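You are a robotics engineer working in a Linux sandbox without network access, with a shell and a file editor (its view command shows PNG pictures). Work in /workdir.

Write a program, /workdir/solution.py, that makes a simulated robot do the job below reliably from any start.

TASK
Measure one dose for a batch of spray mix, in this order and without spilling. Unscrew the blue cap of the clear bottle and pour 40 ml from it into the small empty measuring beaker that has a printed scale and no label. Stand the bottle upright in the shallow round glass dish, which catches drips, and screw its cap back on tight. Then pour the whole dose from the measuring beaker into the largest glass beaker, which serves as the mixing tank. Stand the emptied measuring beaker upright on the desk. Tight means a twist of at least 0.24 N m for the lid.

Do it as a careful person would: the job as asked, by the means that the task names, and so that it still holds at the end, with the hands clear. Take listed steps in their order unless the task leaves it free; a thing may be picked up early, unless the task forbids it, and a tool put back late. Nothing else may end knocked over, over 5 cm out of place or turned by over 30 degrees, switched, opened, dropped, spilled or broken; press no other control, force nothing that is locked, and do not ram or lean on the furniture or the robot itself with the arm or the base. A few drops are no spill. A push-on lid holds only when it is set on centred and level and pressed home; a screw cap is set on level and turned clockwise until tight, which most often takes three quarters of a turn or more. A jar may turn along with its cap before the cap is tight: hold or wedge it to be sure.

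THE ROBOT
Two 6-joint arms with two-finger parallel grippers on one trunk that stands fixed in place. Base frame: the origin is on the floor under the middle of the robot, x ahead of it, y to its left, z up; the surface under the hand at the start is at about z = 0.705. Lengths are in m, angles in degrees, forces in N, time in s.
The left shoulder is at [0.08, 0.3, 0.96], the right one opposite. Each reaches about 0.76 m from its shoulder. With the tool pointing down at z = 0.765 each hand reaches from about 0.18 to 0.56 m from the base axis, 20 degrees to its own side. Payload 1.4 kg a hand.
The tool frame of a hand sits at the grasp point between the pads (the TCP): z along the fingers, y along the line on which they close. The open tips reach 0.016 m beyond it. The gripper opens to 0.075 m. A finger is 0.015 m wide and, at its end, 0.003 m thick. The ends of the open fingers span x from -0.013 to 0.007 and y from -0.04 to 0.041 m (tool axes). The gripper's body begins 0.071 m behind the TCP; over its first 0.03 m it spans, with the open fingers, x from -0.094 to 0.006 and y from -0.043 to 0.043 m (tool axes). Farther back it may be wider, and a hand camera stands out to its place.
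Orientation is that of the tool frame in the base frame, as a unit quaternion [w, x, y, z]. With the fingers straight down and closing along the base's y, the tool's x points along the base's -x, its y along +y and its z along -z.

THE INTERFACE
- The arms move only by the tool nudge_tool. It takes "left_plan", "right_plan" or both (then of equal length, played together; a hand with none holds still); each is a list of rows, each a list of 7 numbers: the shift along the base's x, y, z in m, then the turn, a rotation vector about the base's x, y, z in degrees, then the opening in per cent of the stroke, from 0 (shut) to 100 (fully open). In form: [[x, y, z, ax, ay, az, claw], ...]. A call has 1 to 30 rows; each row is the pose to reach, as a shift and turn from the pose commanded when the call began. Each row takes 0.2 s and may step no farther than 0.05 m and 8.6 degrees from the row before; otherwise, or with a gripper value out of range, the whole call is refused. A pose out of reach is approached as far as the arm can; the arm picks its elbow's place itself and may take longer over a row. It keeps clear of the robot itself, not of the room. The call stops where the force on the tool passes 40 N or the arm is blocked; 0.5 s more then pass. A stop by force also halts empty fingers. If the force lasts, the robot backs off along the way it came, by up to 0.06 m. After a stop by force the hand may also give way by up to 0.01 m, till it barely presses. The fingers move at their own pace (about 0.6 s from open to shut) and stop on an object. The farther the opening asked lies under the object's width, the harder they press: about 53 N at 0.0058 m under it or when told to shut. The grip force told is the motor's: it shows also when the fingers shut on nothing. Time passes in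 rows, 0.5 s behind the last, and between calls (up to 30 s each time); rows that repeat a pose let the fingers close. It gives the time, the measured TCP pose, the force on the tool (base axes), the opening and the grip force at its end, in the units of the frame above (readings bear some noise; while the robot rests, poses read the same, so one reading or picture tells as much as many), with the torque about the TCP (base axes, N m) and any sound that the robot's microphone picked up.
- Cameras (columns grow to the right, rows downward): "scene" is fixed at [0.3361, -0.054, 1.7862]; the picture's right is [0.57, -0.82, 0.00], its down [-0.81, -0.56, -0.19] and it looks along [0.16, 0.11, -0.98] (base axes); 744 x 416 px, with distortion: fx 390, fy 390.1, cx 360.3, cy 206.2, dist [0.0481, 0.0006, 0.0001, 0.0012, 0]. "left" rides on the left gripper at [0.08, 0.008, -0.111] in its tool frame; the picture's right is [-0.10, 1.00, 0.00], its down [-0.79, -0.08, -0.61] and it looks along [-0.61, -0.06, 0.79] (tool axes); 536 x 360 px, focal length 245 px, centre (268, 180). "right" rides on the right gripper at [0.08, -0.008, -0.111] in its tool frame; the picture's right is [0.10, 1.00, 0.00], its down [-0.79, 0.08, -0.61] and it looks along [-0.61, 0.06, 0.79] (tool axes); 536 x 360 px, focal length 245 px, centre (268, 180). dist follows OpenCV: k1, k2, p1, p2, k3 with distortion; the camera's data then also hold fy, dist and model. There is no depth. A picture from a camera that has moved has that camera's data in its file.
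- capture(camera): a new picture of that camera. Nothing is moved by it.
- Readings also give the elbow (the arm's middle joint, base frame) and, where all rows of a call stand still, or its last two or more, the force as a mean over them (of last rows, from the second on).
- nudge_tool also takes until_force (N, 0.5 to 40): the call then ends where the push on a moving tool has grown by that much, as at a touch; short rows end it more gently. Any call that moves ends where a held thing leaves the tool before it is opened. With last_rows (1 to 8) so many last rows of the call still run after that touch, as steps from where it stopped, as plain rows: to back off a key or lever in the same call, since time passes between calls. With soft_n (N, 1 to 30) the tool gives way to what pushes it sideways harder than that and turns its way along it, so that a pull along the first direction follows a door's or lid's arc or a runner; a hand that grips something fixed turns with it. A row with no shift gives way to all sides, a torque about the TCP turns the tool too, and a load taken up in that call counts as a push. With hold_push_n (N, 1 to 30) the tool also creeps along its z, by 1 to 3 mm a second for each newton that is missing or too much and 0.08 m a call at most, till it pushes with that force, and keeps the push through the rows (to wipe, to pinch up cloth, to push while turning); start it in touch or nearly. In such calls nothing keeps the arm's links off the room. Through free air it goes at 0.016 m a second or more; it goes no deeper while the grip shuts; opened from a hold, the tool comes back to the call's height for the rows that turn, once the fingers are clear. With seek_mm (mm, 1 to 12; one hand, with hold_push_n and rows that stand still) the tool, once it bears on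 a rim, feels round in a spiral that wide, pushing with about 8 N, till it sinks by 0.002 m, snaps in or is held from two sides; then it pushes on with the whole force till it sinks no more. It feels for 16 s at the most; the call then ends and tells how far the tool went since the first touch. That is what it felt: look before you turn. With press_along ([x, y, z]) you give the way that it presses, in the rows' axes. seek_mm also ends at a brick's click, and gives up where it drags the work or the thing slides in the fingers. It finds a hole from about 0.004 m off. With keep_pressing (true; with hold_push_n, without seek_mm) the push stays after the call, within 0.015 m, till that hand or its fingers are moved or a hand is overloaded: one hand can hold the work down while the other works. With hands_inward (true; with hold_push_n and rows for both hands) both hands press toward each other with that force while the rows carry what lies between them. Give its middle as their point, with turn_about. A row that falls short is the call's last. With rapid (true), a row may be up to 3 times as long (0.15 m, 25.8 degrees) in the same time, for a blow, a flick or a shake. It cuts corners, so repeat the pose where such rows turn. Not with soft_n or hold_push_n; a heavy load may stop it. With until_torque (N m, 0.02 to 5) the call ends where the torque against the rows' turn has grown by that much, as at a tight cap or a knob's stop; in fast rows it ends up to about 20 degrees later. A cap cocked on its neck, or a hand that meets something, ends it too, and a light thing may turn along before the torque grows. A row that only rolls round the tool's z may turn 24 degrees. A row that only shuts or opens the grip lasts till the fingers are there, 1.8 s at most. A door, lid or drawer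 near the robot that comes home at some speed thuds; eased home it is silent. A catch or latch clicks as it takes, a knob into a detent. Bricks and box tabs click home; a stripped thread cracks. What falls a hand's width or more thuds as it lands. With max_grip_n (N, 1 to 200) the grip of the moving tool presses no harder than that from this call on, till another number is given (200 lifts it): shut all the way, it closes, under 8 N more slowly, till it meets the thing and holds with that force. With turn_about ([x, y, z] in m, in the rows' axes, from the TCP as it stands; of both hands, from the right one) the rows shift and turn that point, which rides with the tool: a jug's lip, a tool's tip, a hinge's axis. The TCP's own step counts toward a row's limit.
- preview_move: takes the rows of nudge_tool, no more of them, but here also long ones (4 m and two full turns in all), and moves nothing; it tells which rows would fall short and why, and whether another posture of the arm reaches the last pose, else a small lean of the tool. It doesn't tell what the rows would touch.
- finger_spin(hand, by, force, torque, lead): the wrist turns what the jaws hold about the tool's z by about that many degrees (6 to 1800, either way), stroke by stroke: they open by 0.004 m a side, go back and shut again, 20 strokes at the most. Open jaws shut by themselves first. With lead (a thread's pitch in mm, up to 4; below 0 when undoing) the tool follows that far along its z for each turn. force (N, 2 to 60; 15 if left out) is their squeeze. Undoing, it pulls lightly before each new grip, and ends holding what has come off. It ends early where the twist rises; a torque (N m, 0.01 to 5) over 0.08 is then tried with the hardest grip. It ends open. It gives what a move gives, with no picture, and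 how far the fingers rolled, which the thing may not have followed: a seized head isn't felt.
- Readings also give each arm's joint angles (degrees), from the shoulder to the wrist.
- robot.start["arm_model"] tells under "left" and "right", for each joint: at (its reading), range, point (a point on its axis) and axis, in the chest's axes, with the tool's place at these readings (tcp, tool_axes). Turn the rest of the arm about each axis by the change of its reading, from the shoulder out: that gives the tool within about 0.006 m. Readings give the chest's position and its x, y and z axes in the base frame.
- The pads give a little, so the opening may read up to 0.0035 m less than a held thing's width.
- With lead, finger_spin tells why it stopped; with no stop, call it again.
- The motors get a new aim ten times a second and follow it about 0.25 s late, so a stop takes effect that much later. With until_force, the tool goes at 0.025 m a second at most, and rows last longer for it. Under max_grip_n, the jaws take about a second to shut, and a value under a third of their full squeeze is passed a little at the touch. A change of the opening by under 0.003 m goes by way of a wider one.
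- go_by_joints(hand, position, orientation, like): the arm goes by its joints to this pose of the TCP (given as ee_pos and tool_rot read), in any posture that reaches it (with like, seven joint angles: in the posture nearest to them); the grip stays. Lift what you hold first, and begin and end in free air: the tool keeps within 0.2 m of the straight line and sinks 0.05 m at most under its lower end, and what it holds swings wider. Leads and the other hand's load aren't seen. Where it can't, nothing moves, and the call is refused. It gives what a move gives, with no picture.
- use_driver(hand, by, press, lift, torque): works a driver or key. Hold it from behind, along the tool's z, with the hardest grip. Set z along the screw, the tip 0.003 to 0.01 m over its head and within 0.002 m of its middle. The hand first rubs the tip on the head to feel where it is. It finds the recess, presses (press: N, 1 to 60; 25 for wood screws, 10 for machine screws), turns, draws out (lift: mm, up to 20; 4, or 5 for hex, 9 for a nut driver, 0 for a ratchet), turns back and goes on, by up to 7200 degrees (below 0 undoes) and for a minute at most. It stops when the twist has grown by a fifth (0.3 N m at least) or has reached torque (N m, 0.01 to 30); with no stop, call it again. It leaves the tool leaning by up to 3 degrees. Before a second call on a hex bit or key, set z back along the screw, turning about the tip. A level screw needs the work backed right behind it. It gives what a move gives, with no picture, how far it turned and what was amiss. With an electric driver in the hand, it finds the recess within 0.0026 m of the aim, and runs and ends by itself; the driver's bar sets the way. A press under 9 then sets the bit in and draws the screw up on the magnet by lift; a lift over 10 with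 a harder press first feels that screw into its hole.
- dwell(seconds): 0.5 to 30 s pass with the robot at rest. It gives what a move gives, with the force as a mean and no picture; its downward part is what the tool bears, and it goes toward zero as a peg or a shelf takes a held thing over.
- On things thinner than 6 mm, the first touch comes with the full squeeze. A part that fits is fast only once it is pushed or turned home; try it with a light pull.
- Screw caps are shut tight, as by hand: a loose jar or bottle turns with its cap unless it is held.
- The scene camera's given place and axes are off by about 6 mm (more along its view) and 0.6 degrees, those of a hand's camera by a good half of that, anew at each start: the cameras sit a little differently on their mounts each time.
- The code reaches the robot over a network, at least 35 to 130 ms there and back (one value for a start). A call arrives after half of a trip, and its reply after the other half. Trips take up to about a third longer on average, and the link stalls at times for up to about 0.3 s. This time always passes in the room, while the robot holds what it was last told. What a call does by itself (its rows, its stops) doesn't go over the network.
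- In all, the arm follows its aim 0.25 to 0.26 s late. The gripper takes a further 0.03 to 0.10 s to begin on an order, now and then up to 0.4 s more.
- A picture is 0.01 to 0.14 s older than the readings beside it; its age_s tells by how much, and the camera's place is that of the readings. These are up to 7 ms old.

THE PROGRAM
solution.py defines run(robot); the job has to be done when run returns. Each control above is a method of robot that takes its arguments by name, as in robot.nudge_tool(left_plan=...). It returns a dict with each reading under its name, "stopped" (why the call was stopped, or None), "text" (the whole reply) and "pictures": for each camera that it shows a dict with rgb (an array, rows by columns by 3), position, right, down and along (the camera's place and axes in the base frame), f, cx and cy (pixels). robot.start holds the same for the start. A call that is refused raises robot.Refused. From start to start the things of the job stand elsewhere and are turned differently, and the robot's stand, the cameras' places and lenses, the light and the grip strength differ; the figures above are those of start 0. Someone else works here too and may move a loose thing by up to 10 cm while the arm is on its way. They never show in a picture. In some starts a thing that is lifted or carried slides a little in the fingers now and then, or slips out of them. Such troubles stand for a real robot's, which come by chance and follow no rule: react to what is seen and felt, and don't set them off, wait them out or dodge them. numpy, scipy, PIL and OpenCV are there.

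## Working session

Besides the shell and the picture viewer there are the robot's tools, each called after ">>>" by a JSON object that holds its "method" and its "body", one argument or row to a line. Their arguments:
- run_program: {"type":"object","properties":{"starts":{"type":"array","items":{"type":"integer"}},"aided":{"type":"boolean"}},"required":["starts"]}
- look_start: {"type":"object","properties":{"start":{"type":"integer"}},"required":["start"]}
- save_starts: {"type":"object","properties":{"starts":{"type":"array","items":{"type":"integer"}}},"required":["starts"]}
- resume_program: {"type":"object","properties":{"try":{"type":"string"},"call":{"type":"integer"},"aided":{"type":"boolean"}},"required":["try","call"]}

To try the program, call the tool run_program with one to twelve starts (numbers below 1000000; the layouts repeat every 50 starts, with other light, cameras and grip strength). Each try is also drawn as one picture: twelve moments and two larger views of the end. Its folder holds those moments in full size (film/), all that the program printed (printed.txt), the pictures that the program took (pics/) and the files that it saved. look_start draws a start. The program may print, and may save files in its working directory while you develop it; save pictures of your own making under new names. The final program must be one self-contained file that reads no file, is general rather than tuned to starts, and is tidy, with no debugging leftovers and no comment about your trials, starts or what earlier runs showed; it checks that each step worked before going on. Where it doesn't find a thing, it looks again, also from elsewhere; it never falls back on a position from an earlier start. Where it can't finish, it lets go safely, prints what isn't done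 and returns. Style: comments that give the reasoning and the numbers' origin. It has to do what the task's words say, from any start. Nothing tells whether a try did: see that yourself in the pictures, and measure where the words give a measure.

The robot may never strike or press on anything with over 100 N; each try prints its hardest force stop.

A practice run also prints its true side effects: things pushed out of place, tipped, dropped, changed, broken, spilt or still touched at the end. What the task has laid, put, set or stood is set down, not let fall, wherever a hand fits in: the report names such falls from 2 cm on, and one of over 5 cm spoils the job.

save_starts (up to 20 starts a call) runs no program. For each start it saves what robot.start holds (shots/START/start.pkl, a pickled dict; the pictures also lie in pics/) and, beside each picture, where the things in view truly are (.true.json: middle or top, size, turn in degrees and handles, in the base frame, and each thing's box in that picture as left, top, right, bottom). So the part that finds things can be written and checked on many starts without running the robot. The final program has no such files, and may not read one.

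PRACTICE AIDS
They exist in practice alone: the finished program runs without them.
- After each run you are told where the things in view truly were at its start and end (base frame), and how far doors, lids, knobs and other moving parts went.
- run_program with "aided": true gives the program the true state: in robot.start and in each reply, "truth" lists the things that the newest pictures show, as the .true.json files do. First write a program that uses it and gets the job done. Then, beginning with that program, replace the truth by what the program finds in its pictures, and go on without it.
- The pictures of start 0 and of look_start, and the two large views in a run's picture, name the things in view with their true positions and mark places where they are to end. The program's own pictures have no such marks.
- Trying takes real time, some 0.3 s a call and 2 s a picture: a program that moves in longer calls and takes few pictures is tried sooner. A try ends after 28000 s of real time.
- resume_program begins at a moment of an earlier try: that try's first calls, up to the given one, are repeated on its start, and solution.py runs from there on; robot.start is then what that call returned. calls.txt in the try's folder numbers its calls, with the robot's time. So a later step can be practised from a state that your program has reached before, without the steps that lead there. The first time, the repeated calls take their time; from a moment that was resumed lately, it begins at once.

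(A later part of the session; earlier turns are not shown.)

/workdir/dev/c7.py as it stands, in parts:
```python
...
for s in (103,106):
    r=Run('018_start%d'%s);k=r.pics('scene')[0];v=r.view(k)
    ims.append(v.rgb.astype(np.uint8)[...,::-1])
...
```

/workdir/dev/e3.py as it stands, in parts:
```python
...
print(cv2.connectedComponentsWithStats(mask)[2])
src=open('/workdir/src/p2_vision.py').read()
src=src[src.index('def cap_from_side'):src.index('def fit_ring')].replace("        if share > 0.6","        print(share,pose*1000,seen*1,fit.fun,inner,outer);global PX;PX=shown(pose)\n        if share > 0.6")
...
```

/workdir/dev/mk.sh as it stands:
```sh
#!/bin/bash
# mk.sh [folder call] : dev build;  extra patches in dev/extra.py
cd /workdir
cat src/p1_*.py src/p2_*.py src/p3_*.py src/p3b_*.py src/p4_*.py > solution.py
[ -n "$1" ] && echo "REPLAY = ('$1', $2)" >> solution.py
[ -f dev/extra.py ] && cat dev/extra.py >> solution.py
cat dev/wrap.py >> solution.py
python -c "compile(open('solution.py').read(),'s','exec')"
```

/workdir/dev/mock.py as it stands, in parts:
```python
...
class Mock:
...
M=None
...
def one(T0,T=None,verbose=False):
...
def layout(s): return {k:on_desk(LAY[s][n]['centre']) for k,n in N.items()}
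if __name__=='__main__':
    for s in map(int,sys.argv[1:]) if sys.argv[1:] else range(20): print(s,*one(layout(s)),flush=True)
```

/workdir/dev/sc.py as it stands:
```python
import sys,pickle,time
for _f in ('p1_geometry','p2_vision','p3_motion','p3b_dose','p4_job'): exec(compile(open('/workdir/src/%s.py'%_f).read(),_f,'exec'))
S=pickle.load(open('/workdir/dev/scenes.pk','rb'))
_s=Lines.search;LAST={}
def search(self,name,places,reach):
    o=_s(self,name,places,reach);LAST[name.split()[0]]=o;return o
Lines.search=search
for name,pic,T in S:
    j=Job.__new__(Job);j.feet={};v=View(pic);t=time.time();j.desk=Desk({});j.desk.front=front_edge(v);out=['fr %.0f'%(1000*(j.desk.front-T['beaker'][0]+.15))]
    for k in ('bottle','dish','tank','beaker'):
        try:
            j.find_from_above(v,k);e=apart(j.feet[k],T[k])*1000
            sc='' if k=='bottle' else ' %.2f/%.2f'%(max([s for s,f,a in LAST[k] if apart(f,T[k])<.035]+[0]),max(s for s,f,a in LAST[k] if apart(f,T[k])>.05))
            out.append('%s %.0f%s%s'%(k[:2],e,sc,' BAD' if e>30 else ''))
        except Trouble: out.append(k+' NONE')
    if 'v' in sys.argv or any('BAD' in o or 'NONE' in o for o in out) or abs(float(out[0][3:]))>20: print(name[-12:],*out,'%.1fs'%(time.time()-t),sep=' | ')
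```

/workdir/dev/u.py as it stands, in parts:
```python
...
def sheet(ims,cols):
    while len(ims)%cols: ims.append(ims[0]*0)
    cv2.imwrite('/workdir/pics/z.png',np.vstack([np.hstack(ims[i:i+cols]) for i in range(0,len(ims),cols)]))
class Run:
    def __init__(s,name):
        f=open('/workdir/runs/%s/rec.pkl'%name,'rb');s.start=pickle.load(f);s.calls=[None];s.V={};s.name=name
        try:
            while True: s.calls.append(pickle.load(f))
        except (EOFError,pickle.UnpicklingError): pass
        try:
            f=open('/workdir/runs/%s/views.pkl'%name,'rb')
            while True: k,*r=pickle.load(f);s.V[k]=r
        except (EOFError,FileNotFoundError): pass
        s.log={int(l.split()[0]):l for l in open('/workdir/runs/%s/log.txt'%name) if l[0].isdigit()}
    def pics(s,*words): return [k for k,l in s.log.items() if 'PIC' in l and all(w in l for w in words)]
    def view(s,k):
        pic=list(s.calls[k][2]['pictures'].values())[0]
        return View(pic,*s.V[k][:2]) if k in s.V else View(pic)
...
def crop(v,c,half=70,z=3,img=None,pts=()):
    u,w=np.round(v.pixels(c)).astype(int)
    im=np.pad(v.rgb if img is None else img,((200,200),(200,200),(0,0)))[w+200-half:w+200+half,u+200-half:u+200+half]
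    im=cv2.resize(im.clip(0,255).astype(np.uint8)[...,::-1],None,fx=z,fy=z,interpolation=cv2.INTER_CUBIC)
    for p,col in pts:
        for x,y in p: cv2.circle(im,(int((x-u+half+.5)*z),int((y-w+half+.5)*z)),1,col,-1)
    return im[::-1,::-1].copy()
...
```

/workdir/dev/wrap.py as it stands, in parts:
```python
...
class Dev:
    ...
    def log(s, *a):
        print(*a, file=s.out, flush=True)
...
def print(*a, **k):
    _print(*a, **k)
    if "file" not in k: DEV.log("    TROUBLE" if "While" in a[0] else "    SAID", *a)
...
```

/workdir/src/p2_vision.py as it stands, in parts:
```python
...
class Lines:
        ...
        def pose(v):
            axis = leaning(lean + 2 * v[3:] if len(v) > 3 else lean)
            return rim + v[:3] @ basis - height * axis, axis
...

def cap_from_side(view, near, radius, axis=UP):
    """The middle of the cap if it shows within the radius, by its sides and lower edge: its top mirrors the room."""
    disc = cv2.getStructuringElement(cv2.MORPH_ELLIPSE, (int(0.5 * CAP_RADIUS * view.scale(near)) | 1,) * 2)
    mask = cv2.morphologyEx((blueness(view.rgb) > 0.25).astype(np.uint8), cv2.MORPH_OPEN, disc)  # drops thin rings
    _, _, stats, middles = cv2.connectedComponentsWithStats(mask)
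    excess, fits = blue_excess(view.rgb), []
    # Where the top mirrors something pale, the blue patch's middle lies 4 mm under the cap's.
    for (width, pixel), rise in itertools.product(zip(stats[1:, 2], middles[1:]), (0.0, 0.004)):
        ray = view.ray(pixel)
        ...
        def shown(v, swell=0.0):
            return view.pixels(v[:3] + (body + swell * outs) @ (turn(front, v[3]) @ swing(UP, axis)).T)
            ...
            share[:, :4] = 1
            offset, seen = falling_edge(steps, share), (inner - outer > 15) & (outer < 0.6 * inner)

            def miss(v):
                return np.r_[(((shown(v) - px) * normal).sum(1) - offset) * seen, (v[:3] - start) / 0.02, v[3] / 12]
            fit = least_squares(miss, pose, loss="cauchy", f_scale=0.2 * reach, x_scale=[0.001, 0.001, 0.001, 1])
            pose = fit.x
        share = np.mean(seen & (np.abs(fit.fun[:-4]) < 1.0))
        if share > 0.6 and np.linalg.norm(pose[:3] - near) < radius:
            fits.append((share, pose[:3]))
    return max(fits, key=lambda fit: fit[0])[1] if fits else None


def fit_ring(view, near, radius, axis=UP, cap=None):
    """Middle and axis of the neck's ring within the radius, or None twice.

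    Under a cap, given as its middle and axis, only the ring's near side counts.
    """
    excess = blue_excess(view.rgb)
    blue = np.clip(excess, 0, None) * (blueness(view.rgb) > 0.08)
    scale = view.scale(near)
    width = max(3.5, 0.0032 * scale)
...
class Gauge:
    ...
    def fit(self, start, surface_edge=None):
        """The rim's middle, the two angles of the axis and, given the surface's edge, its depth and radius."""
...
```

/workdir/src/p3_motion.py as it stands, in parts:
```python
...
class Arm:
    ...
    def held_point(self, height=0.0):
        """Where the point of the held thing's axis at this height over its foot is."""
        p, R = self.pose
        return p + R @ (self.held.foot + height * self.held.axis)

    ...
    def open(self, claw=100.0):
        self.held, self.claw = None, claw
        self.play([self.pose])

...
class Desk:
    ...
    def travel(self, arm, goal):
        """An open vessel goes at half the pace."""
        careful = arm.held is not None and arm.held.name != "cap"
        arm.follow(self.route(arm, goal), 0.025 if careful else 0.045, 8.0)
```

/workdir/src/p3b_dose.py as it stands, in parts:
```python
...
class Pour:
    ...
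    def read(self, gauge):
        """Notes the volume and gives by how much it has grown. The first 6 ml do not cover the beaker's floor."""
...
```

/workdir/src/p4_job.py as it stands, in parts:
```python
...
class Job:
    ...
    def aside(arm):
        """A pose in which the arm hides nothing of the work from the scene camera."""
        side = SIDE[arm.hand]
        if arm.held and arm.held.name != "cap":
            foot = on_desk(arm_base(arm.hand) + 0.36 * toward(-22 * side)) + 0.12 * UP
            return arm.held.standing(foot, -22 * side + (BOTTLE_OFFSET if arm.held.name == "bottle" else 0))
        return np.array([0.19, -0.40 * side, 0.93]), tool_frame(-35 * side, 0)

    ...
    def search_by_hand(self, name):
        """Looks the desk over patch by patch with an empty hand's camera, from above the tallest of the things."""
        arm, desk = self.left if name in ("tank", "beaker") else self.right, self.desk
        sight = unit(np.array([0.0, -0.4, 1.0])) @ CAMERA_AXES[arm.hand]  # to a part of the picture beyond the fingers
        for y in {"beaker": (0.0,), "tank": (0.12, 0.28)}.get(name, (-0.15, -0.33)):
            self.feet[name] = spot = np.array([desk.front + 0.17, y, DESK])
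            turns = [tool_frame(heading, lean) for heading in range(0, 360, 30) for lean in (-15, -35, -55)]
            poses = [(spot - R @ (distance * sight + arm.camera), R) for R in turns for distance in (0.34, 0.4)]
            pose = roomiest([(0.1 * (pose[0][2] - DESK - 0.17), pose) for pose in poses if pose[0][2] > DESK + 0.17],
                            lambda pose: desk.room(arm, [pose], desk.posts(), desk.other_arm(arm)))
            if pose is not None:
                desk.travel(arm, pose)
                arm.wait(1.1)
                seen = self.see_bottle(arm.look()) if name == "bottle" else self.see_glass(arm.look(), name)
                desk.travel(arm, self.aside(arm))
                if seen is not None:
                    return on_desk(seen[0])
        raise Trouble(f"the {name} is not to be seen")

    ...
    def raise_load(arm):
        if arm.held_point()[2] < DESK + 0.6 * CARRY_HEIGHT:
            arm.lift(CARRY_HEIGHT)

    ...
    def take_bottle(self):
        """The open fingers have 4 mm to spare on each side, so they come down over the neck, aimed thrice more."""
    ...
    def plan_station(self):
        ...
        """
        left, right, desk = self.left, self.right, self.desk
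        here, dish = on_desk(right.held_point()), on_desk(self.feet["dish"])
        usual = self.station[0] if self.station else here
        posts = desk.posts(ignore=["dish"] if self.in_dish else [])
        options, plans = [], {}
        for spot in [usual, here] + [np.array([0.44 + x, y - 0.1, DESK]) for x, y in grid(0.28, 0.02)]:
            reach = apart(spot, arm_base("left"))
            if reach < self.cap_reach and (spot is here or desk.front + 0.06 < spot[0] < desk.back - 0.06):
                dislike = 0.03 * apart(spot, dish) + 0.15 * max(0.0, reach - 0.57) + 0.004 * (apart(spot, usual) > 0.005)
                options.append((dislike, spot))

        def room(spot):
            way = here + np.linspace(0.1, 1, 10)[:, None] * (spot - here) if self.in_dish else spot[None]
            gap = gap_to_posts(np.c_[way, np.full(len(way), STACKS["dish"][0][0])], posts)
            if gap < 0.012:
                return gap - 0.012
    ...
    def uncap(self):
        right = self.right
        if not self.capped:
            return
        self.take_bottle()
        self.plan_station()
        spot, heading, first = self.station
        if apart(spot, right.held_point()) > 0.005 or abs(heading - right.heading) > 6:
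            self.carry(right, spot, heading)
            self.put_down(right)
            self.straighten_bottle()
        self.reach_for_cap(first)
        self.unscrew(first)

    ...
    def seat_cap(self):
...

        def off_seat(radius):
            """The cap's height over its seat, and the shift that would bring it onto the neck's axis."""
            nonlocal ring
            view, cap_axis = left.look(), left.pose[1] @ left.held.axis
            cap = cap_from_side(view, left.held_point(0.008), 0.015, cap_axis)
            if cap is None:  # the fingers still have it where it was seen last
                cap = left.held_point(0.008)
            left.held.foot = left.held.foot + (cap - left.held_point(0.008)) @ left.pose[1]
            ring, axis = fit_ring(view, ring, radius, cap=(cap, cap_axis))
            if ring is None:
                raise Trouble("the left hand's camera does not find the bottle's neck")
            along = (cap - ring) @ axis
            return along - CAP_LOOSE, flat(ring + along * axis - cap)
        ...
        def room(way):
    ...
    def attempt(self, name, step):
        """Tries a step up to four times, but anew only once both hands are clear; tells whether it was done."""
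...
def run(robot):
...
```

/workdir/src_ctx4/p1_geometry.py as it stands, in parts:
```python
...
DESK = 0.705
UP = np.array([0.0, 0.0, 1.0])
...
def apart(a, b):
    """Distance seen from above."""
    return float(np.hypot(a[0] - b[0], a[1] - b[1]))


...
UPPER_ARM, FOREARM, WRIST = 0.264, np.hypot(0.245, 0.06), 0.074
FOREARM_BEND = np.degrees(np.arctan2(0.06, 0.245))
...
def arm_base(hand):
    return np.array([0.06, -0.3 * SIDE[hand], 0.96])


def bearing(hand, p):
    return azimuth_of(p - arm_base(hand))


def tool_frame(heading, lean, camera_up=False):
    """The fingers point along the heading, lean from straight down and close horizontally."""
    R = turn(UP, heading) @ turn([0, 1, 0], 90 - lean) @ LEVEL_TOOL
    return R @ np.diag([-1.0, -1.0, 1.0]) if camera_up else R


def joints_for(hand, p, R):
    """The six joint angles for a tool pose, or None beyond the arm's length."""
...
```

```bash
cd /workdir/dev; cat > synth.py <<'E'
import sys
args=sys.argv[1:]; sys.argv=sys.argv[:1]
from mock import *
import mock
def stretch(q): return -1 if q is None else 1000*(UPPER_ARM+FOREARM-abs(UPPER_ARM+FOREARM*np.exp(1j*np.radians(q[2]-FOREARM_BEND))))
def synth(seed):
    g=np.random.default_rng(seed)
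    while True:
        b=np.array([g.choice([.4,.45,.45,.5]),g.choice([-.07,-.02,-.02,.03]),DESK])
        def at(x,y): return b+[g.uniform(*x),g.uniform(*y),0]
        T=dict(beaker=b,dish=at((-.06,.13),(-.36,-.08)),tank=at((-.1,.1),(.08,.32)),bottle=at((-.125,.09),(-.34,-.08)))
        if apart(T['dish'],T['bottle'])>.10 and apart(T['dish'],b)>.11 and apart(T['bottle'],b)>.088 and apart(T['tank'],b)>.115 and apart(T['dish'],arm_base('right'))<.585 and apart(T['tank'],arm_base('left'))<.54: return T
if __name__=='__main__':
  for s in range(int(args[0]),int(args[1])):
    T=layout(s) if s<20 else synth(s)
    a,b=one(T); st=mock.M.job.station
    x='' if not st else 'off%.0f sw%.0f str%.0f'%(st[1]-bearing('right',st[0]),st[2]-bearing('left',st[0]),stretch(joints_for('left',st[0]+.132*UP,tool_frame(st[2],45))))
    low=[w for w in b.split() if ':' in w and int(w.split(':')[1])<13]
    if s<20 or low or 'While' in a: print(s,x,a[:300].replace('dv0.17','').replace('39.9 ml.',''),*low,*(['%s(%.0f,%.0f)'%(k[:2],*(1000*v[:2])) for k,v in T.items()] if s>=20 else []),flush=True)
E
(python synth.py 0 20 | tr '\n' ';' > o1.txt; python synth.py 100 130 >> o1.txt) & python synth.py 130 180 > o2.txt; wait; cat o1.txt o2.txt | cut -c1-900
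```

```text
0 off92 sw-52 str55    ;1 off80 sw-52 str46    ;2 off92 sw-45 str63    ;3 off92 sw-52 str64    ;4 off92 sw-45 str67    ;5 off92 sw-45 str70    ;6 off92 sw-52 str64    ;7 off92 sw-52 str51    ;8 off92 sw-45 str67    ;9 off92 sw-45 str40    ;10 off92 sw-45 str67    ;11 off92 sw-45 str63    ;12 off92 sw-45 str70    ;13 off92 sw-45 str67    ;14 off80 sw-52 str63    ;15 off92 sw-45 str63    ;16 off92 sw-52 str57     plan_pour:11 plan_emptying:7;17 off92 sw-52 str57    ;18 off92 sw-45 str63    ;19 off92 sw-45 str67    ;100 off92 sw-45 str70     plan_pour:11 be(500,30) di(553,-249) ta(409,344) bo(503,-105)
121 off92 sw-52 str64     plan_station:9 be(450,-20) di(447,-149) ta(466,202) bo(496,-244)
122 off80 sw-60 str79     plan_pour:11 be(500,30) di(473,-224) ta(442,307) bo(484,-109)
124 off92 sw-45 str70     plan_pour:11 be(500,30) di(589,-59) ta(550,267) bo(577,-264)
126 off92 sw-45 str70     plan_pour:11 plan_emptying:7 be(500,30) di(541,-295) ta(556,135) bo(397,-185)
127 off92 sw-45 str63     plan_emptying:7 be(450,-70) di(430,-346) ta(532,86) bo(451,-160)
128 off92 sw-45 str47     take_beaker.plan:12 be(450,-70) di(464,-276) ta(387,38) bo(462,-377)
131 off92 sw-52 str64     take_beaker.plan:10 be(450,-20) di(504,-231) ta(380,80) bo(537,-128)
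145 off68 sw-60 str225 While trying to pour 40 ml into the measuring beaker: the right hand has no clear way While trying to pour 40 ml into the measuring beaker: the right hand has no clear way While trying to pour 40 ml into the measuring beaker: the right hand has no clear way While trying to pour 40 ml into the measur withdraw:-6 be(450,-20) di(441,-136) ta(392,271) bo(471,-289)
146 off80 sw-60 str79     plan_pour:11 be(500,30) di(512,-211) ta(468,327) bo(409,-281)
155 off80 sw-60 str65     plan_pour:11 be(500,30) di(507,-239) ta(482,297) bo(392,-265)
159 off80 sw-60 str59     plan_pour:11 be(500,30) di(550,-229) ta(458,348) bo(457,-50)
160 off92 sw-45 str63     plan_pour:9 be(450,-70) di(481,-301) ta(435,48) bo(382,-278)
166 off92 sw-45 str70     plan_pour:11 be(500,30) di(443,-328) ta(496,284) bo(508,-151)
168 off68 sw-60 str225 While trying to pour 40 ml into the measuring beaker: the right hand has no clear way While trying to pour 40 ml into the measuring beaker: the right hand has no clear way While trying to pour 40 ml into the measuring beaker: the right hand has no clear way While trying to pour 40 ml into the measur withdraw:-6 be(450,-20) di(397,-151) ta(511,204) bo(400,-336)
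169 off92 sw-45 str70     plan_emptying:7 be(500,-20) di(585,-251) ta(542,108) bo(419,-156)
```

```bash
cd /workdir/dev; cat > e10.py <<'E'
import sys
from synth import *
for s in (145,168,121):
    T=synth(s); a,b=one(T); print(s,b[:150]); print(mock.M.job.station, mock.M.job.desk.front, mock.M.job.desk.back)
    for w,r,dt,o in LOG[:14]:
        if not w.endswith('.room'): print('  ',w,r if r is None else round(r*1000), np.round(o,3) if w=='plan_station' else '',end=';')
    print()
E
python e10.py 2>&1 | cut -c1-600
```

```text
145 t114 c92 p20 cpu2 spare16 W(0.38,0.16) drag0.30 plan_station:14 set_aside:15 withdraw:-6
(array([0.38 , 0.16 , 0.705]), 123.17551084304321, -83.62937773065681) 0.30000000000000004 0.6
   take_bottle.plan 44 ;   route 52 ;   plan_station 14 [0.38  0.16  0.705];   route 28 ;   route 29 ;   plan_pour 28 ;   route 30 ;   route None ;   plan_pour 28 ;   route 30 ;
168 t114 c92 p20 cpu3 spare13 W(0.38,0.16) drag0.31 route:17 plan_station:15 set_aside:15 withdraw:-6
(array([0.38 , 0.16 , 0.705]), 123.17551084304321, -83.62937773065681) 0.30000000000000004 0.6
   take_bottle.plan 44 ;   route 52 ;   plan_station 15 [0.38  0.16  0.705];   route 27 ;   route 32 ;   plan_pour 28 ;   route 21 ;   route None ;   plan_pour 28 ;   route 30 ;
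121 t278 c188 p60 cpu2 spare12 W(0.38,-0.14) drag0.07 plan_station:9 plan_emptying:18
(array([ 0.38 , -0.14 ,  0.705]), 118.56505117707798, -105.9726266148964) 0.30000000000000004 0.6
   take_bottle.plan 44 ;   route 52 ;   plan_station 9 [ 0.52  -0.08   0.705];   route 30 ;   route 27 ;   plan_pour 28 ;   route 38 ;   route 41 ;   stand_in_dish.plan 46 ;   stand_in_dish.plan 92 ;   route 28 ;   route 30 ;
```

```bash
cd /workdir/dev; cat > e11.py <<'E'
import sys
from synth import *
def spy(options,room,**kw):
    who=sys._getframe(1).f_code.co_qualname
    if who=='Job.plan_station':
        M={(round(s[0],2),round(s[1],2)):room(s) for d,s in options[2:] if s[1]<0.02}
        xs=sorted({k[0] for k in M}); ys=sorted({k[1] for k in M})[::-1]
        print('     ',*['%4.0f'%(100*y) for y in ys])
        for x in xs[:11]: print(x,*['%4.0f'%(1000*M[x,y]) if (x,y) in M and M[x,y]>-.5 else '   .' for y in ys],sep=' ')
        raise SystemExit
    return mock._roomiest(options,room,**kw)
mock.roomiest=spy
for s in (145,121):
    T=synth(s); mock.M=Mock(T); mock.M.T0=T
    try: run(mock.M)
    except SystemExit: pass
E
sed -i 's/desk.front + 0.06 < spot\[0\] < desk.back - 0.06):/desk.front + 0.049 < spot[0] < desk.back - 0.06):/' ../src/p4_job.py; python e11.py 2>&1 | cut -c1-200
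```

```text
         2   -0   -2   -4   -6   -8  -10  -12  -14  -16  -18  -20  -22  -24  -26
0.36    .    .   10   15   18   -1  -11  -17  -19  -16   -8   15   15  -95    .
0.38   -3  -11  -14  -11   -3  -17  -29  -37  -39  -35  -25  -12    9  -95  -95
0.4  -20  -30  -34  -30  -20  -30  -45  -56  -59  -53  -40  -24   -7  -95  -95
0.42  -34  -48  -54  -48  -34  -40  -58  -70  -70  -68  -51  -33  -14  -95    .
0.44  -43  -62  -74  -62  -43  -44  -64  -70  -70  -70  -56  -36  -16    .    .
0.46  -43  -62  -74  -62  -43  -41  -59  -70  -70  -70  -52  -34  -14    .    .
0.48  -34  -48  -54  -48  -34  -32  -47  -58  -61  -54  -41  -25    .    .    .
0.5  -20  -30  -34  -30  -20  -18  -31  -39  -41  -36  -27    .    .    .    .
0.52   -3  -11  -14  -11   -3   -3  -13  -19  -21  -18    .    .    .    .    .
         2   -0   -2   -4   -6   -8  -10  -12  -14  -16  -18  -20  -22  -24  -26
0.36    .    .   10   15   18   18   -0   -9  -13  -13   -8   12   15  -95    .
0.38   -3  -11  -14  -11   -3   -4  -17  -27  -33  -33  -27  -16   -3  -95  -95
0.4  -20  -30  -34  -30  -20  -17  -32  -45  -52  -52  -44  -31  -15  -95  -95
0.42  -34  -48  -54  -48  -34  -26  -44  -60  -70  -70  -59  -43  -24   -5    .
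0.44  -43  -62  -74  -62  -43  -30  -50  -70  -70  -70  -69  -49  -29    .    .
0.46  -43  -62  -74  -62  -43  -30  -49  -68  -70  -70  -66  -47  -28    .    .
0.48  -34  -48  -54  -48  -34  -23  -41  -56  -65  -65  -55  -39    .    .    .
0.5  -20  -30  -34  -30  -20  -13  -27  -39  -46  -46  -38    .    .    .    .
0.52   -3  -11  -14  -11   -3    9  -12  -21  -26  -26    .    .    .    .    .
```

```bash
cd /workdir; diff -r src_bak10 src | grep -c '^[<>]'; grep -n "0.049" src/p4_job.py; python - <<'E'
def sub(f,a,b):
    s=open(f).read(); assert s.count(a)==1,(f,a,s.count(a)); open(f,'w').write(s.replace(a,b))
f='src/p4_job.py'
sub(f,'desk.front + 0.049 < spot[0]','desk.front + 0.05 < spot[0]')
sub(f,'''        self.take_bottle()
        seen = []
''','''        self.take_bottle()
        if right.held_point()[1] > self.feet["beaker"][1]:  # from the left hand's side it would have to pass that hand
            self.raise_load(right)
            for arm in (left, right):
                self.desk.travel(arm, self.aside(arm))
        seen = []
''')
E
cd dev; (python synth.py 100 140 > o1.txt) & python synth.py 140 180 > o2.txt; wait; cat o1.txt o2.txt | grep -v "plan_pour:11 be" | cut -c1-400
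```

```text
141
304:            if reach < self.cap_reach and (spot is here or desk.front + 0.049 < spot[0] < desk.back - 0.06):
126 off92 sw-45 str70     plan_pour:11 plan_emptying:7 be(500,30) di(541,-295) ta(556,135) bo(397,-185)
127 off80 sw-52 str60     plan_emptying:7 be(450,-70) di(430,-346) ta(532,86) bo(451,-160)
128 off92 sw-45 str47     take_beaker.plan:12 be(450,-70) di(464,-276) ta(387,38) bo(462,-377)
131 off80 sw-52 str60     take_beaker.plan:10 be(450,-20) di(504,-231) ta(380,80) bo(537,-128)
160 off80 sw-52 str60     plan_pour:9 be(450,-70) di(481,-301) ta(435,48) bo(382,-278)
169 off92 sw-45 str70     plan_emptying:7 be(500,-20) di(585,-251) ta(542,108) bo(419,-156)
```

```bash
cd /workdir/dev; cat > e12.py <<'E'
from u import *
import os,re
src=open('/workdir/src_bak10/p2_vision.py').read(); exec(src[src.index('def cap_from_side'):src.index('def fit_ring')].replace('def cap_from_side','def old'))
n=0;big=[];t0=time.time();D=[]
for name in ['018_start%d'%s for s in (102,104,105,109,110,111,112,118,119)]:
    r=Run(name); L=open('/workdir/runs/%s/log.txt'%name).read().split('\n')
    for i,l in enumerate(L):
        m=re.match(r'    cap_from_side near\(([^)]*)\) -> (\S+)',l)
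        if not m: continue
        k=int(L[i-1].split()[0]); near=np.array(eval(m[1]))/1000; v=r.view(k); (p,R),held=r.V[k][2:4]
        inseat='off_seat' in L[i-1]; ax=R@held[2] if inseat else UP; rad=.015 if inseat or 'pull' in L[i-1] else .045
        a,b=old(v,near,rad,ax),cap_from_side(v,near,rad,ax); n+=1
        if a is None or b is None: print(name,k,a,b if b is None else (b-near)*1000)
        else:
            D.append(np.linalg.norm(a-b)*1000)
            if D[-1]>1: print(name,k,(b-a)*1000)
print(n,np.percentile(D,[50,90,99]),time.time()-t0)
E
python e12.py | tail -30
```

```text
018_start104 48 [-0.   0.6  6.1]
018_start104 64 [0.1 1.1 7.6]
018_start104 224 [-0.3  0.1  5.4]
018_start109 67 [0.6 1.1 7. ]
018_start109 174 None [ 0.5 -0.4  0.8]
018_start109 188 None [ 0.4 -0.3  0.8]
018_start109 204 None [ 0.4 -0.3  0.8]
018_start109 219 None [ 0.4 -0.3  0.8]
269 [0.  0.  5.7] 22.743881702423096
```

```bash
cd /workdir/dev; cat > e13.py <<'E'
from u import *
import os,re
src=open('/workdir/src/p2_vision.py').read()
exec(src[src.index('def cap_from_side'):src.index('def fit_ring')].replace("        if share > 0.6","        print('   ',rise,round(share,2),(pose[:3]-near)*1000,np.mean(seen[12:28]),np.mean((seen & (np.abs(fit.fun[:-4]) < 1.0))[12:28]));PX.append(shown(pose))\n        if share > 0.6"))
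ims=[]
for s,k in ((104,48),(104,64),(104,224),(109,67)):
    r=Run('018_start%d'%s); L=open('/workdir/runs/%s/log.txt'%r.name).read().split('\n'); i=[j for j,l in enumerate(L) if l.startswith('%d t'%k)][0]
    near=np.array(eval(re.match(r'    cap_from_side near\(([^)]*)\)',L[i+1])[1]))/1000; PX=[]; print(L[i][:70])
    c=cap_from_side(r.view(k),near,.045); ims.append(crop(r.view(k),c,50,3,pts=zip(PX,[(0,0,255),(0,255,0)])))
sheet(ims,4)
E
python e13.py
```

```text
48 t50 uncap>unscrew>regrip_cap>grip_cap PIC left
    0.0 0.88 [ 3.1  0.  -7.1] 1.0 1.0
    0.004 0.98 [ 3.1  0.7 -0.9] 1.0 0.9375
64 t67 uncap>unscrew>regrip_cap>grip_cap PIC left
    0.0 0.88 [ 2.7 -0.1 -9.2] 1.0 1.0
    0.004 0.98 [ 2.8  1.  -1.5] 1.0 0.9375
224 t258 recap>screw_tight>regrip_cap>grip_cap PIC left
    0.0 0.9 [ 1.   0.2 -5.4] 1.0 1.0
    0.004 0.98 [ 0.8  0.3 -0. ] 0.9375 0.9375
67 t66 uncap>unscrew>regrip_cap>grip_cap PIC left
    0.0 0.92 [-1.2 -0.4 -6.4] 1.0 1.0
    0.004 0.98 [-0.6  0.6  0.7] 1.0 0.9375
```

View /workdir/pics/z.png

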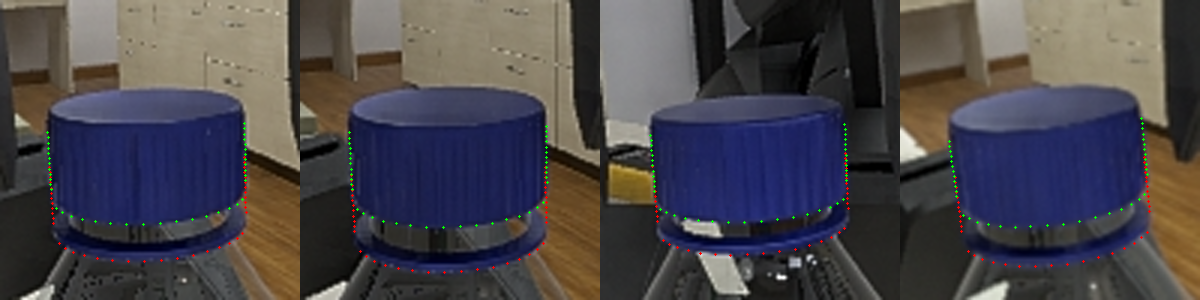

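```bash
cd /workdir/dev; python sc.py | cut -c1-200 | tail -20; cd ..; dev/mk.sh; python -c "import ast;ast.parse(open('solution.py').read())"
```

```text
s1 | fr -10 | bo 14 | dish NONE | ta 9 0.46/0.19 | be 14 0.40/0.31 | 0.6s
s3 | fr 25 | bo 23 | di 24 0.36/0.16 | ta 20 0.41/0.26 | be 23 0.40/0.26 | 0.5s
s6 | fr -10 | bo 14 | dish NONE | ta 15 0.37/0.24 | be 14 0.38/0.36 | 0.5s
s7 | fr -5 | bo 7 | di 6 0.38/0.13 | tank NONE | be 5 0.47/0.24 | 0.6s
s9 | fr 5 | bottle NONE | di 9 0.35/0.16 | ta 6 0.49/0.20 | be 9 0.49/0.37 | 0.5s
s13 | fr 10 | bo 27 | di 20 0.33/0.20 | tank NONE | be 19 0.42/0.31 | 0.5s
009_start65 | fr -25 | bo 13 | di 10 0.34/0.17 | ta 7 0.50/0.17 | be 9 0.48/0.20 | 0.6s
s151 | fr 15 | bo 16 | dish NONE | ta 17 0.45/0.19 | be 16 0.40/0.23 | 0.6s
s156 | fr 10 | bo 8 | dish NONE | ta 6 0.49/0.21 | be 8 0.35/0.23 | 0.5s
s157 | fr 0 | bo 3 | di 3 0.35/0.12 | tank NONE | be 1 0.48/0.28 | 0.5s
s159 | fr -15 | bo 31 BAD | di 30 0.37/0.22 BAD | ta 24 0.53/0.20 | be 26 0.47/0.23 | 0.5s
s162 | fr 0 | bottle NONE | di 13 0.30/0.15 | ta 14 0.27/0.21 | be 14 0.37/0.24 | 0.4s
011_start3 | fr 25 | bo 23 | di 24 0.37/0.16 | ta 20 0.45/0.27 | be 22 0.38/0.25 | 0.5s
```

```bash
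cd /workdir; cat dev/mk.sh; cat > dev/extra.py <<'E'

def run(robot):
    job = Job(robot)
    job.sightings = lambda *a: []
    job.attempt("find", job.survey)
    print("feet " + str({k: np.round(v[:2] * 1000).tolist() for k, v in job.feet.items()}))
E
dev/mk.sh
```

```text
#!/bin/bash
# mk.sh [folder call] : dev build;  extra patches in dev/extra.py
cd /workdir
cat src/p1_*.py src/p2_*.py src/p3_*.py src/p3b_*.py src/p4_*.py > solution.py
[ -n "$1" ] && echo "REPLAY = ('$1', $2)" >> solution.py
[ -f dev/extra.py ] && cat dev/extra.py >> solution.py
cat dev/wrap.py >> solution.py
python -c "compile(open('solution.py').read(),'s','exec')"
```

>>> {"method": "run_program", "body": {
  "starts": [153,156,159,162],
  "aided": true
}}

```text
start 153: the program ran to its end; ended at 48 s after 24 calls; force stops 0; side effects: none; picture: runs/020_start153/film.png
truly, at the start (base frame, m): working methanol bottle middle [0.353, -0.15, 0.771], turned 88.0 degrees; one hundred millilitre beaker middle [0.45, -0.02, 0.741], turned -90.0 degrees; petri dish middle [0.519, -0.36, 0.712], turned -140.0 degrees; large beaker middle [0.411, 0.226, 0.768], turned 62.0 degrees; preparation desk middle [0.7, 0.325, 0.354], turned -90.0 degrees; lid middle [0.353, -0.15, 0.833], turned 88.0 degrees; red-capped sample vial middle [0.62, 0.17, 0.725], turned -110.0 degrees; white bench wipe middle [0.644, 0.318, 0.708], its own corners [[0.57, 0.386, 0.708], [0.576, 0.249, 0.71], [0.714, 0.25, 0.708], [0.707, 0.388, 0.71]], 100% lying open; blank data disc middle [0.66, -0.25, 0.706], turned -107.0 degrees; green-capped standard vial middle [0.62, 0.13, 0.725], turned -101.0 degrees; sample vial middle [0.66, 0.17, 0.725], turned -72.0 degrees; sample vial middle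 [0.66, 0.15, 0.725], turned -85.0 degrees; white-capped blank vial middle [0.62, 0.09, 0.725], turned -74.0 degrees; sample vial middle [0.66, 0.13, 0.725], turned -98.0 degrees; solvent beaker middle [0.63, 0.52, 0.741], turned -90.0 degrees; vial rack of the day middle [0.64, 0.1, 0.714], turned -90.0 degrees
truly, at the end (base frame, m): working methanol bottle middle [0.353, -0.15, 0.771], turned 88.0 degrees; one hundred millilitre beaker middle [0.45, -0.02, 0.741], turned -90.0 degrees; petri dish middle [0.519, -0.36, 0.712], turned -140.0 degrees; large beaker middle [0.411, 0.226, 0.768], turned 62.0 degrees; preparation desk middle [0.7, 0.325, 0.354], turned -90.0 degrees; lid middle [0.353, -0.15, 0.833], turned 88.0 degrees
truly, parts that move: sniffer switch turns from -7 (shut) to 7 (open) degrees: -7 at the start, -7 to -7 on the way, -7 at the end; white chromatograph oven door turns from 0 (shut) to 100 (open) degrees: 0 at the start, 0 to 0 on the way, 0 at the end
feet {'bottle': [358.0, -154.0], 'dish': [515.0, -378.0], 'tank': [417.0, 222.0], 'beaker': [452.0, -13.0]}

start 156: the program ran to its end; ended at 94 s after 56 calls; force stops 0; side effects: none; picture: runs/020_start156/film.png
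truly, at the start (base frame, m): working methanol bottle middle [0.331, -0.131, 0.771], turned 158.0 degrees; one hundred millilitre beaker middle [0.45, -0.02, 0.741], turned -90.0 degrees; petri dish middle [0.491, -0.339, 0.712], turned -107.0 degrees; large beaker middle [0.368, 0.189, 0.768], turned 97.0 degrees; preparation desk middle [0.7, 0.325, 0.354], turned -90.0 degrees; lid middle [0.331, -0.131, 0.833], turned 158.0 degrees; white bench wipe middle [0.644, 0.318, 0.708], its own corners [[0.57, 0.386, 0.708], [0.576, 0.249, 0.71], [0.714, 0.25, 0.708], [0.707, 0.388, 0.71]], 100% lying open; green-capped standard vial middle [0.62, 0.13, 0.725], turned -101.0 degrees; blank data disc middle [0.66, -0.25, 0.706], turned -107.0 degrees; sample vial middle [0.66, 0.17, 0.725], turned -72.0 degrees; sample vial middle [0.66, 0.15, 0.725], turned -85.0 degrees; white-capped blank vial middle [0.62, 0.09, 0.725], turned -74.0 degrees; solvent beaker middle [0.63, 0.52, 0.741], turned -90.0 degrees; sample vial middle [0.66, 0.13, 0.725], turned -98.0 degrees; vial rack of the day middle [0.64, 0.1, 0.714], turned -90.0 degrees; extract beaker middle [0.66, -0.1, 0.735], turned -90.0 degrees
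truly, at the end (base frame, m): working methanol bottle middle [0.331, -0.131, 0.771], turned 158.0 degrees; one hundred millilitre beaker middle [0.45, -0.02, 0.741], turned -90.0 degrees; petri dish middle [0.491, -0.339, 0.712], turned -107.0 degrees; large beaker middle [0.368, 0.189, 0.768], turned 97.0 degrees; preparation desk middle [0.7, 0.325, 0.354], turned -90.0 degrees; lid middle [0.331, -0.131, 0.833], turned 158.0 degrees
truly, parts that move: sniffer switch turns from -7 (shut) to 7 (open) degrees: -7 at the start, -7 to -7 on the way, -7 at the end
While trying to find: the bottle is not to be seen
While trying to find: the bottle is not to be seen
While trying to find: the bottle is not to be seen
While trying to find: the bottle is not to be seen
feet {'bottle': [480.0, -330.0]}

start 159: the program ran to its end; ended at 58 s after 24 calls; force stops 0; side effects: none; picture: runs/020_start159/film.png
truly, at the start (base frame, m): working methanol bottle middle [0.446, -0.286, 0.771], turned -3.0 degrees; one hundred millilitre beaker middle [0.5, -0.07, 0.741], turned -90.0 degrees; petri dish middle [0.62, -0.172, 0.712], turned -101.0 degrees; large beaker middle [0.414, 0.041, 0.768], turned 176.0 degrees; preparation desk middle [0.75, 0.275, 0.354], turned -90.0 degrees; lid middle [0.446, -0.286, 0.833], turned -3.0 degrees; white bench wipe middle [0.694, 0.268, 0.708], its own corners [[0.62, 0.336, 0.708], [0.626, 0.199, 0.71], [0.764, 0.2, 0.708], [0.757, 0.338, 0.71]], 100% lying open; blank data disc middle [0.71, -0.3, 0.706], turned -107.0 degrees; red-capped sample vial middle [0.67, 0.12, 0.725], turned -110.0 degrees; extract beaker middle [0.71, -0.15, 0.735], turned -90.0 degrees; green-capped standard vial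 middle [0.67, 0.08, 0.725], turned -101.0 degrees; sample vial middle [0.71, 0.12, 0.725], turned -72.0 degrees; sample vial middle [0.71, 0.1, 0.725], turned -85.0 degrees; white-capped blank vial middle [0.67, 0.04, 0.725], turned -74.0 degrees; sample vial middle [0.71, 0.08, 0.725], turned -98.0 degrees; vial rack of the day middle [0.69, 0.05, 0.714], turned -90.0 degrees
truly, at the end (base frame, m): working methanol bottle middle [0.446, -0.286, 0.771], turned -3.0 degrees; one hundred millilitre beaker middle [0.5, -0.07, 0.741], turned -90.0 degrees; petri dish middle [0.62, -0.172, 0.712], turned -101.0 degrees; large beaker middle [0.414, 0.041, 0.768], turned 176.0 degrees; preparation desk middle [0.75, 0.275, 0.354], turned -90.0 degrees; lid middle [0.446, -0.286, 0.833], turned -3.0 degrees
feet {'bottle': [450.0, -287.0], 'dish': [605.0, -159.0], 'tank': [420.0, 46.0], 'beaker': [505.0, -70.0]}

start 162: the program ran to its end; ended at 59 s after 24 calls; force stops 0; side effects: none; picture: runs/020_start162/film.png
truly, at the start (base frame, m): working methanol bottle middle [0.417, -0.351, 0.771], turned 50.0 degrees; one hundred millilitre beaker middle [0.5, -0.02, 0.741], turned -90.0 degrees; petri dish middle [0.551, -0.127, 0.712], turned 17.0 degrees; large beaker middle [0.515, 0.265, 0.768], turned -86.0 degrees; preparation desk middle [0.75, 0.325, 0.354], turned -90.0 degrees; lid middle [0.417, -0.351, 0.833], turned 50.0 degrees; red-capped sample vial middle [0.67, 0.17, 0.725], turned -110.0 degrees; white bench wipe middle [0.694, 0.318, 0.708], its own corners [[0.62, 0.386, 0.708], [0.626, 0.249, 0.71], [0.764, 0.25, 0.708], [0.757, 0.388, 0.71]], 100% lying open; green-capped standard vial middle [0.67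, 0.13, 0.725], turned -101.0 degrees; blank data disc middle [0.71, -0.25, 0.706], turned -107.0 degrees; sample vial middle [0.71, 0.17, 0.725], turned -72.0 degrees; white-capped blank vial middle [0.67, 0.09, 0.725], turned -74.0 degrees; sample vial middle [0.71, 0.15, 0.725], turned -85.0 degrees; solvent beaker middle [0.68, 0.52, 0.741], turned -90.0 degrees; sample vial middle [0.71, 0.13, 0.725], turned -98.0 degrees; vial rack of the day middle [0.69, 0.1, 0.714], turned -90.0 degrees
truly, at the end (base frame, m): working methanol bottle middle [0.417, -0.351, 0.771], turned 50.0 degrees; one hundred millilitre beaker middle [0.5, -0.02, 0.741], turned -90.0 degrees; petri dish middle [0.551, -0.127, 0.712], turned 17.0 degrees; large beaker middle [0.515, 0.265, 0.768], turned -86.0 degrees; preparation desk middle [0.75, 0.325, 0.354], turned -90.0 degrees; lid middle [0.417, -0.351, 0.833], turned 50.0 degrees
feet {'bottle': [413.0, -345.0], 'dish': [551.0, -112.0], 'tank': [513.0, 273.0], 'beaker': [507.0, -20.0]}
```

```bash
cd /workdir; rm dev/extra.py; python - <<'E'
def sub(f,a,b):
    s=open(f).read(); assert s.count(a)==1,(f,a,s.count(a)); open(f,'w').write(s.replace(a,b))
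f='src/p4_job.py'
sub(f,'''        for y in {"beaker": (0.0,), "tank": (0.12, 0.28)}.get(name, (-0.15, -0.33)):
            self.feet[name] = spot = np.array([desk.front + 0.17, y, DESK])
''','''        for x, y in itertools.product((0.2, 0.08), {"beaker": (0.0,), "tank": (0.12, 0.28)}.get(name, (-0.15, -0.33))):
            self.feet[name] = spot = np.array([desk.front + x, y, DESK])
''')
E
dev/mk.sh
```

```text
(no output)
```

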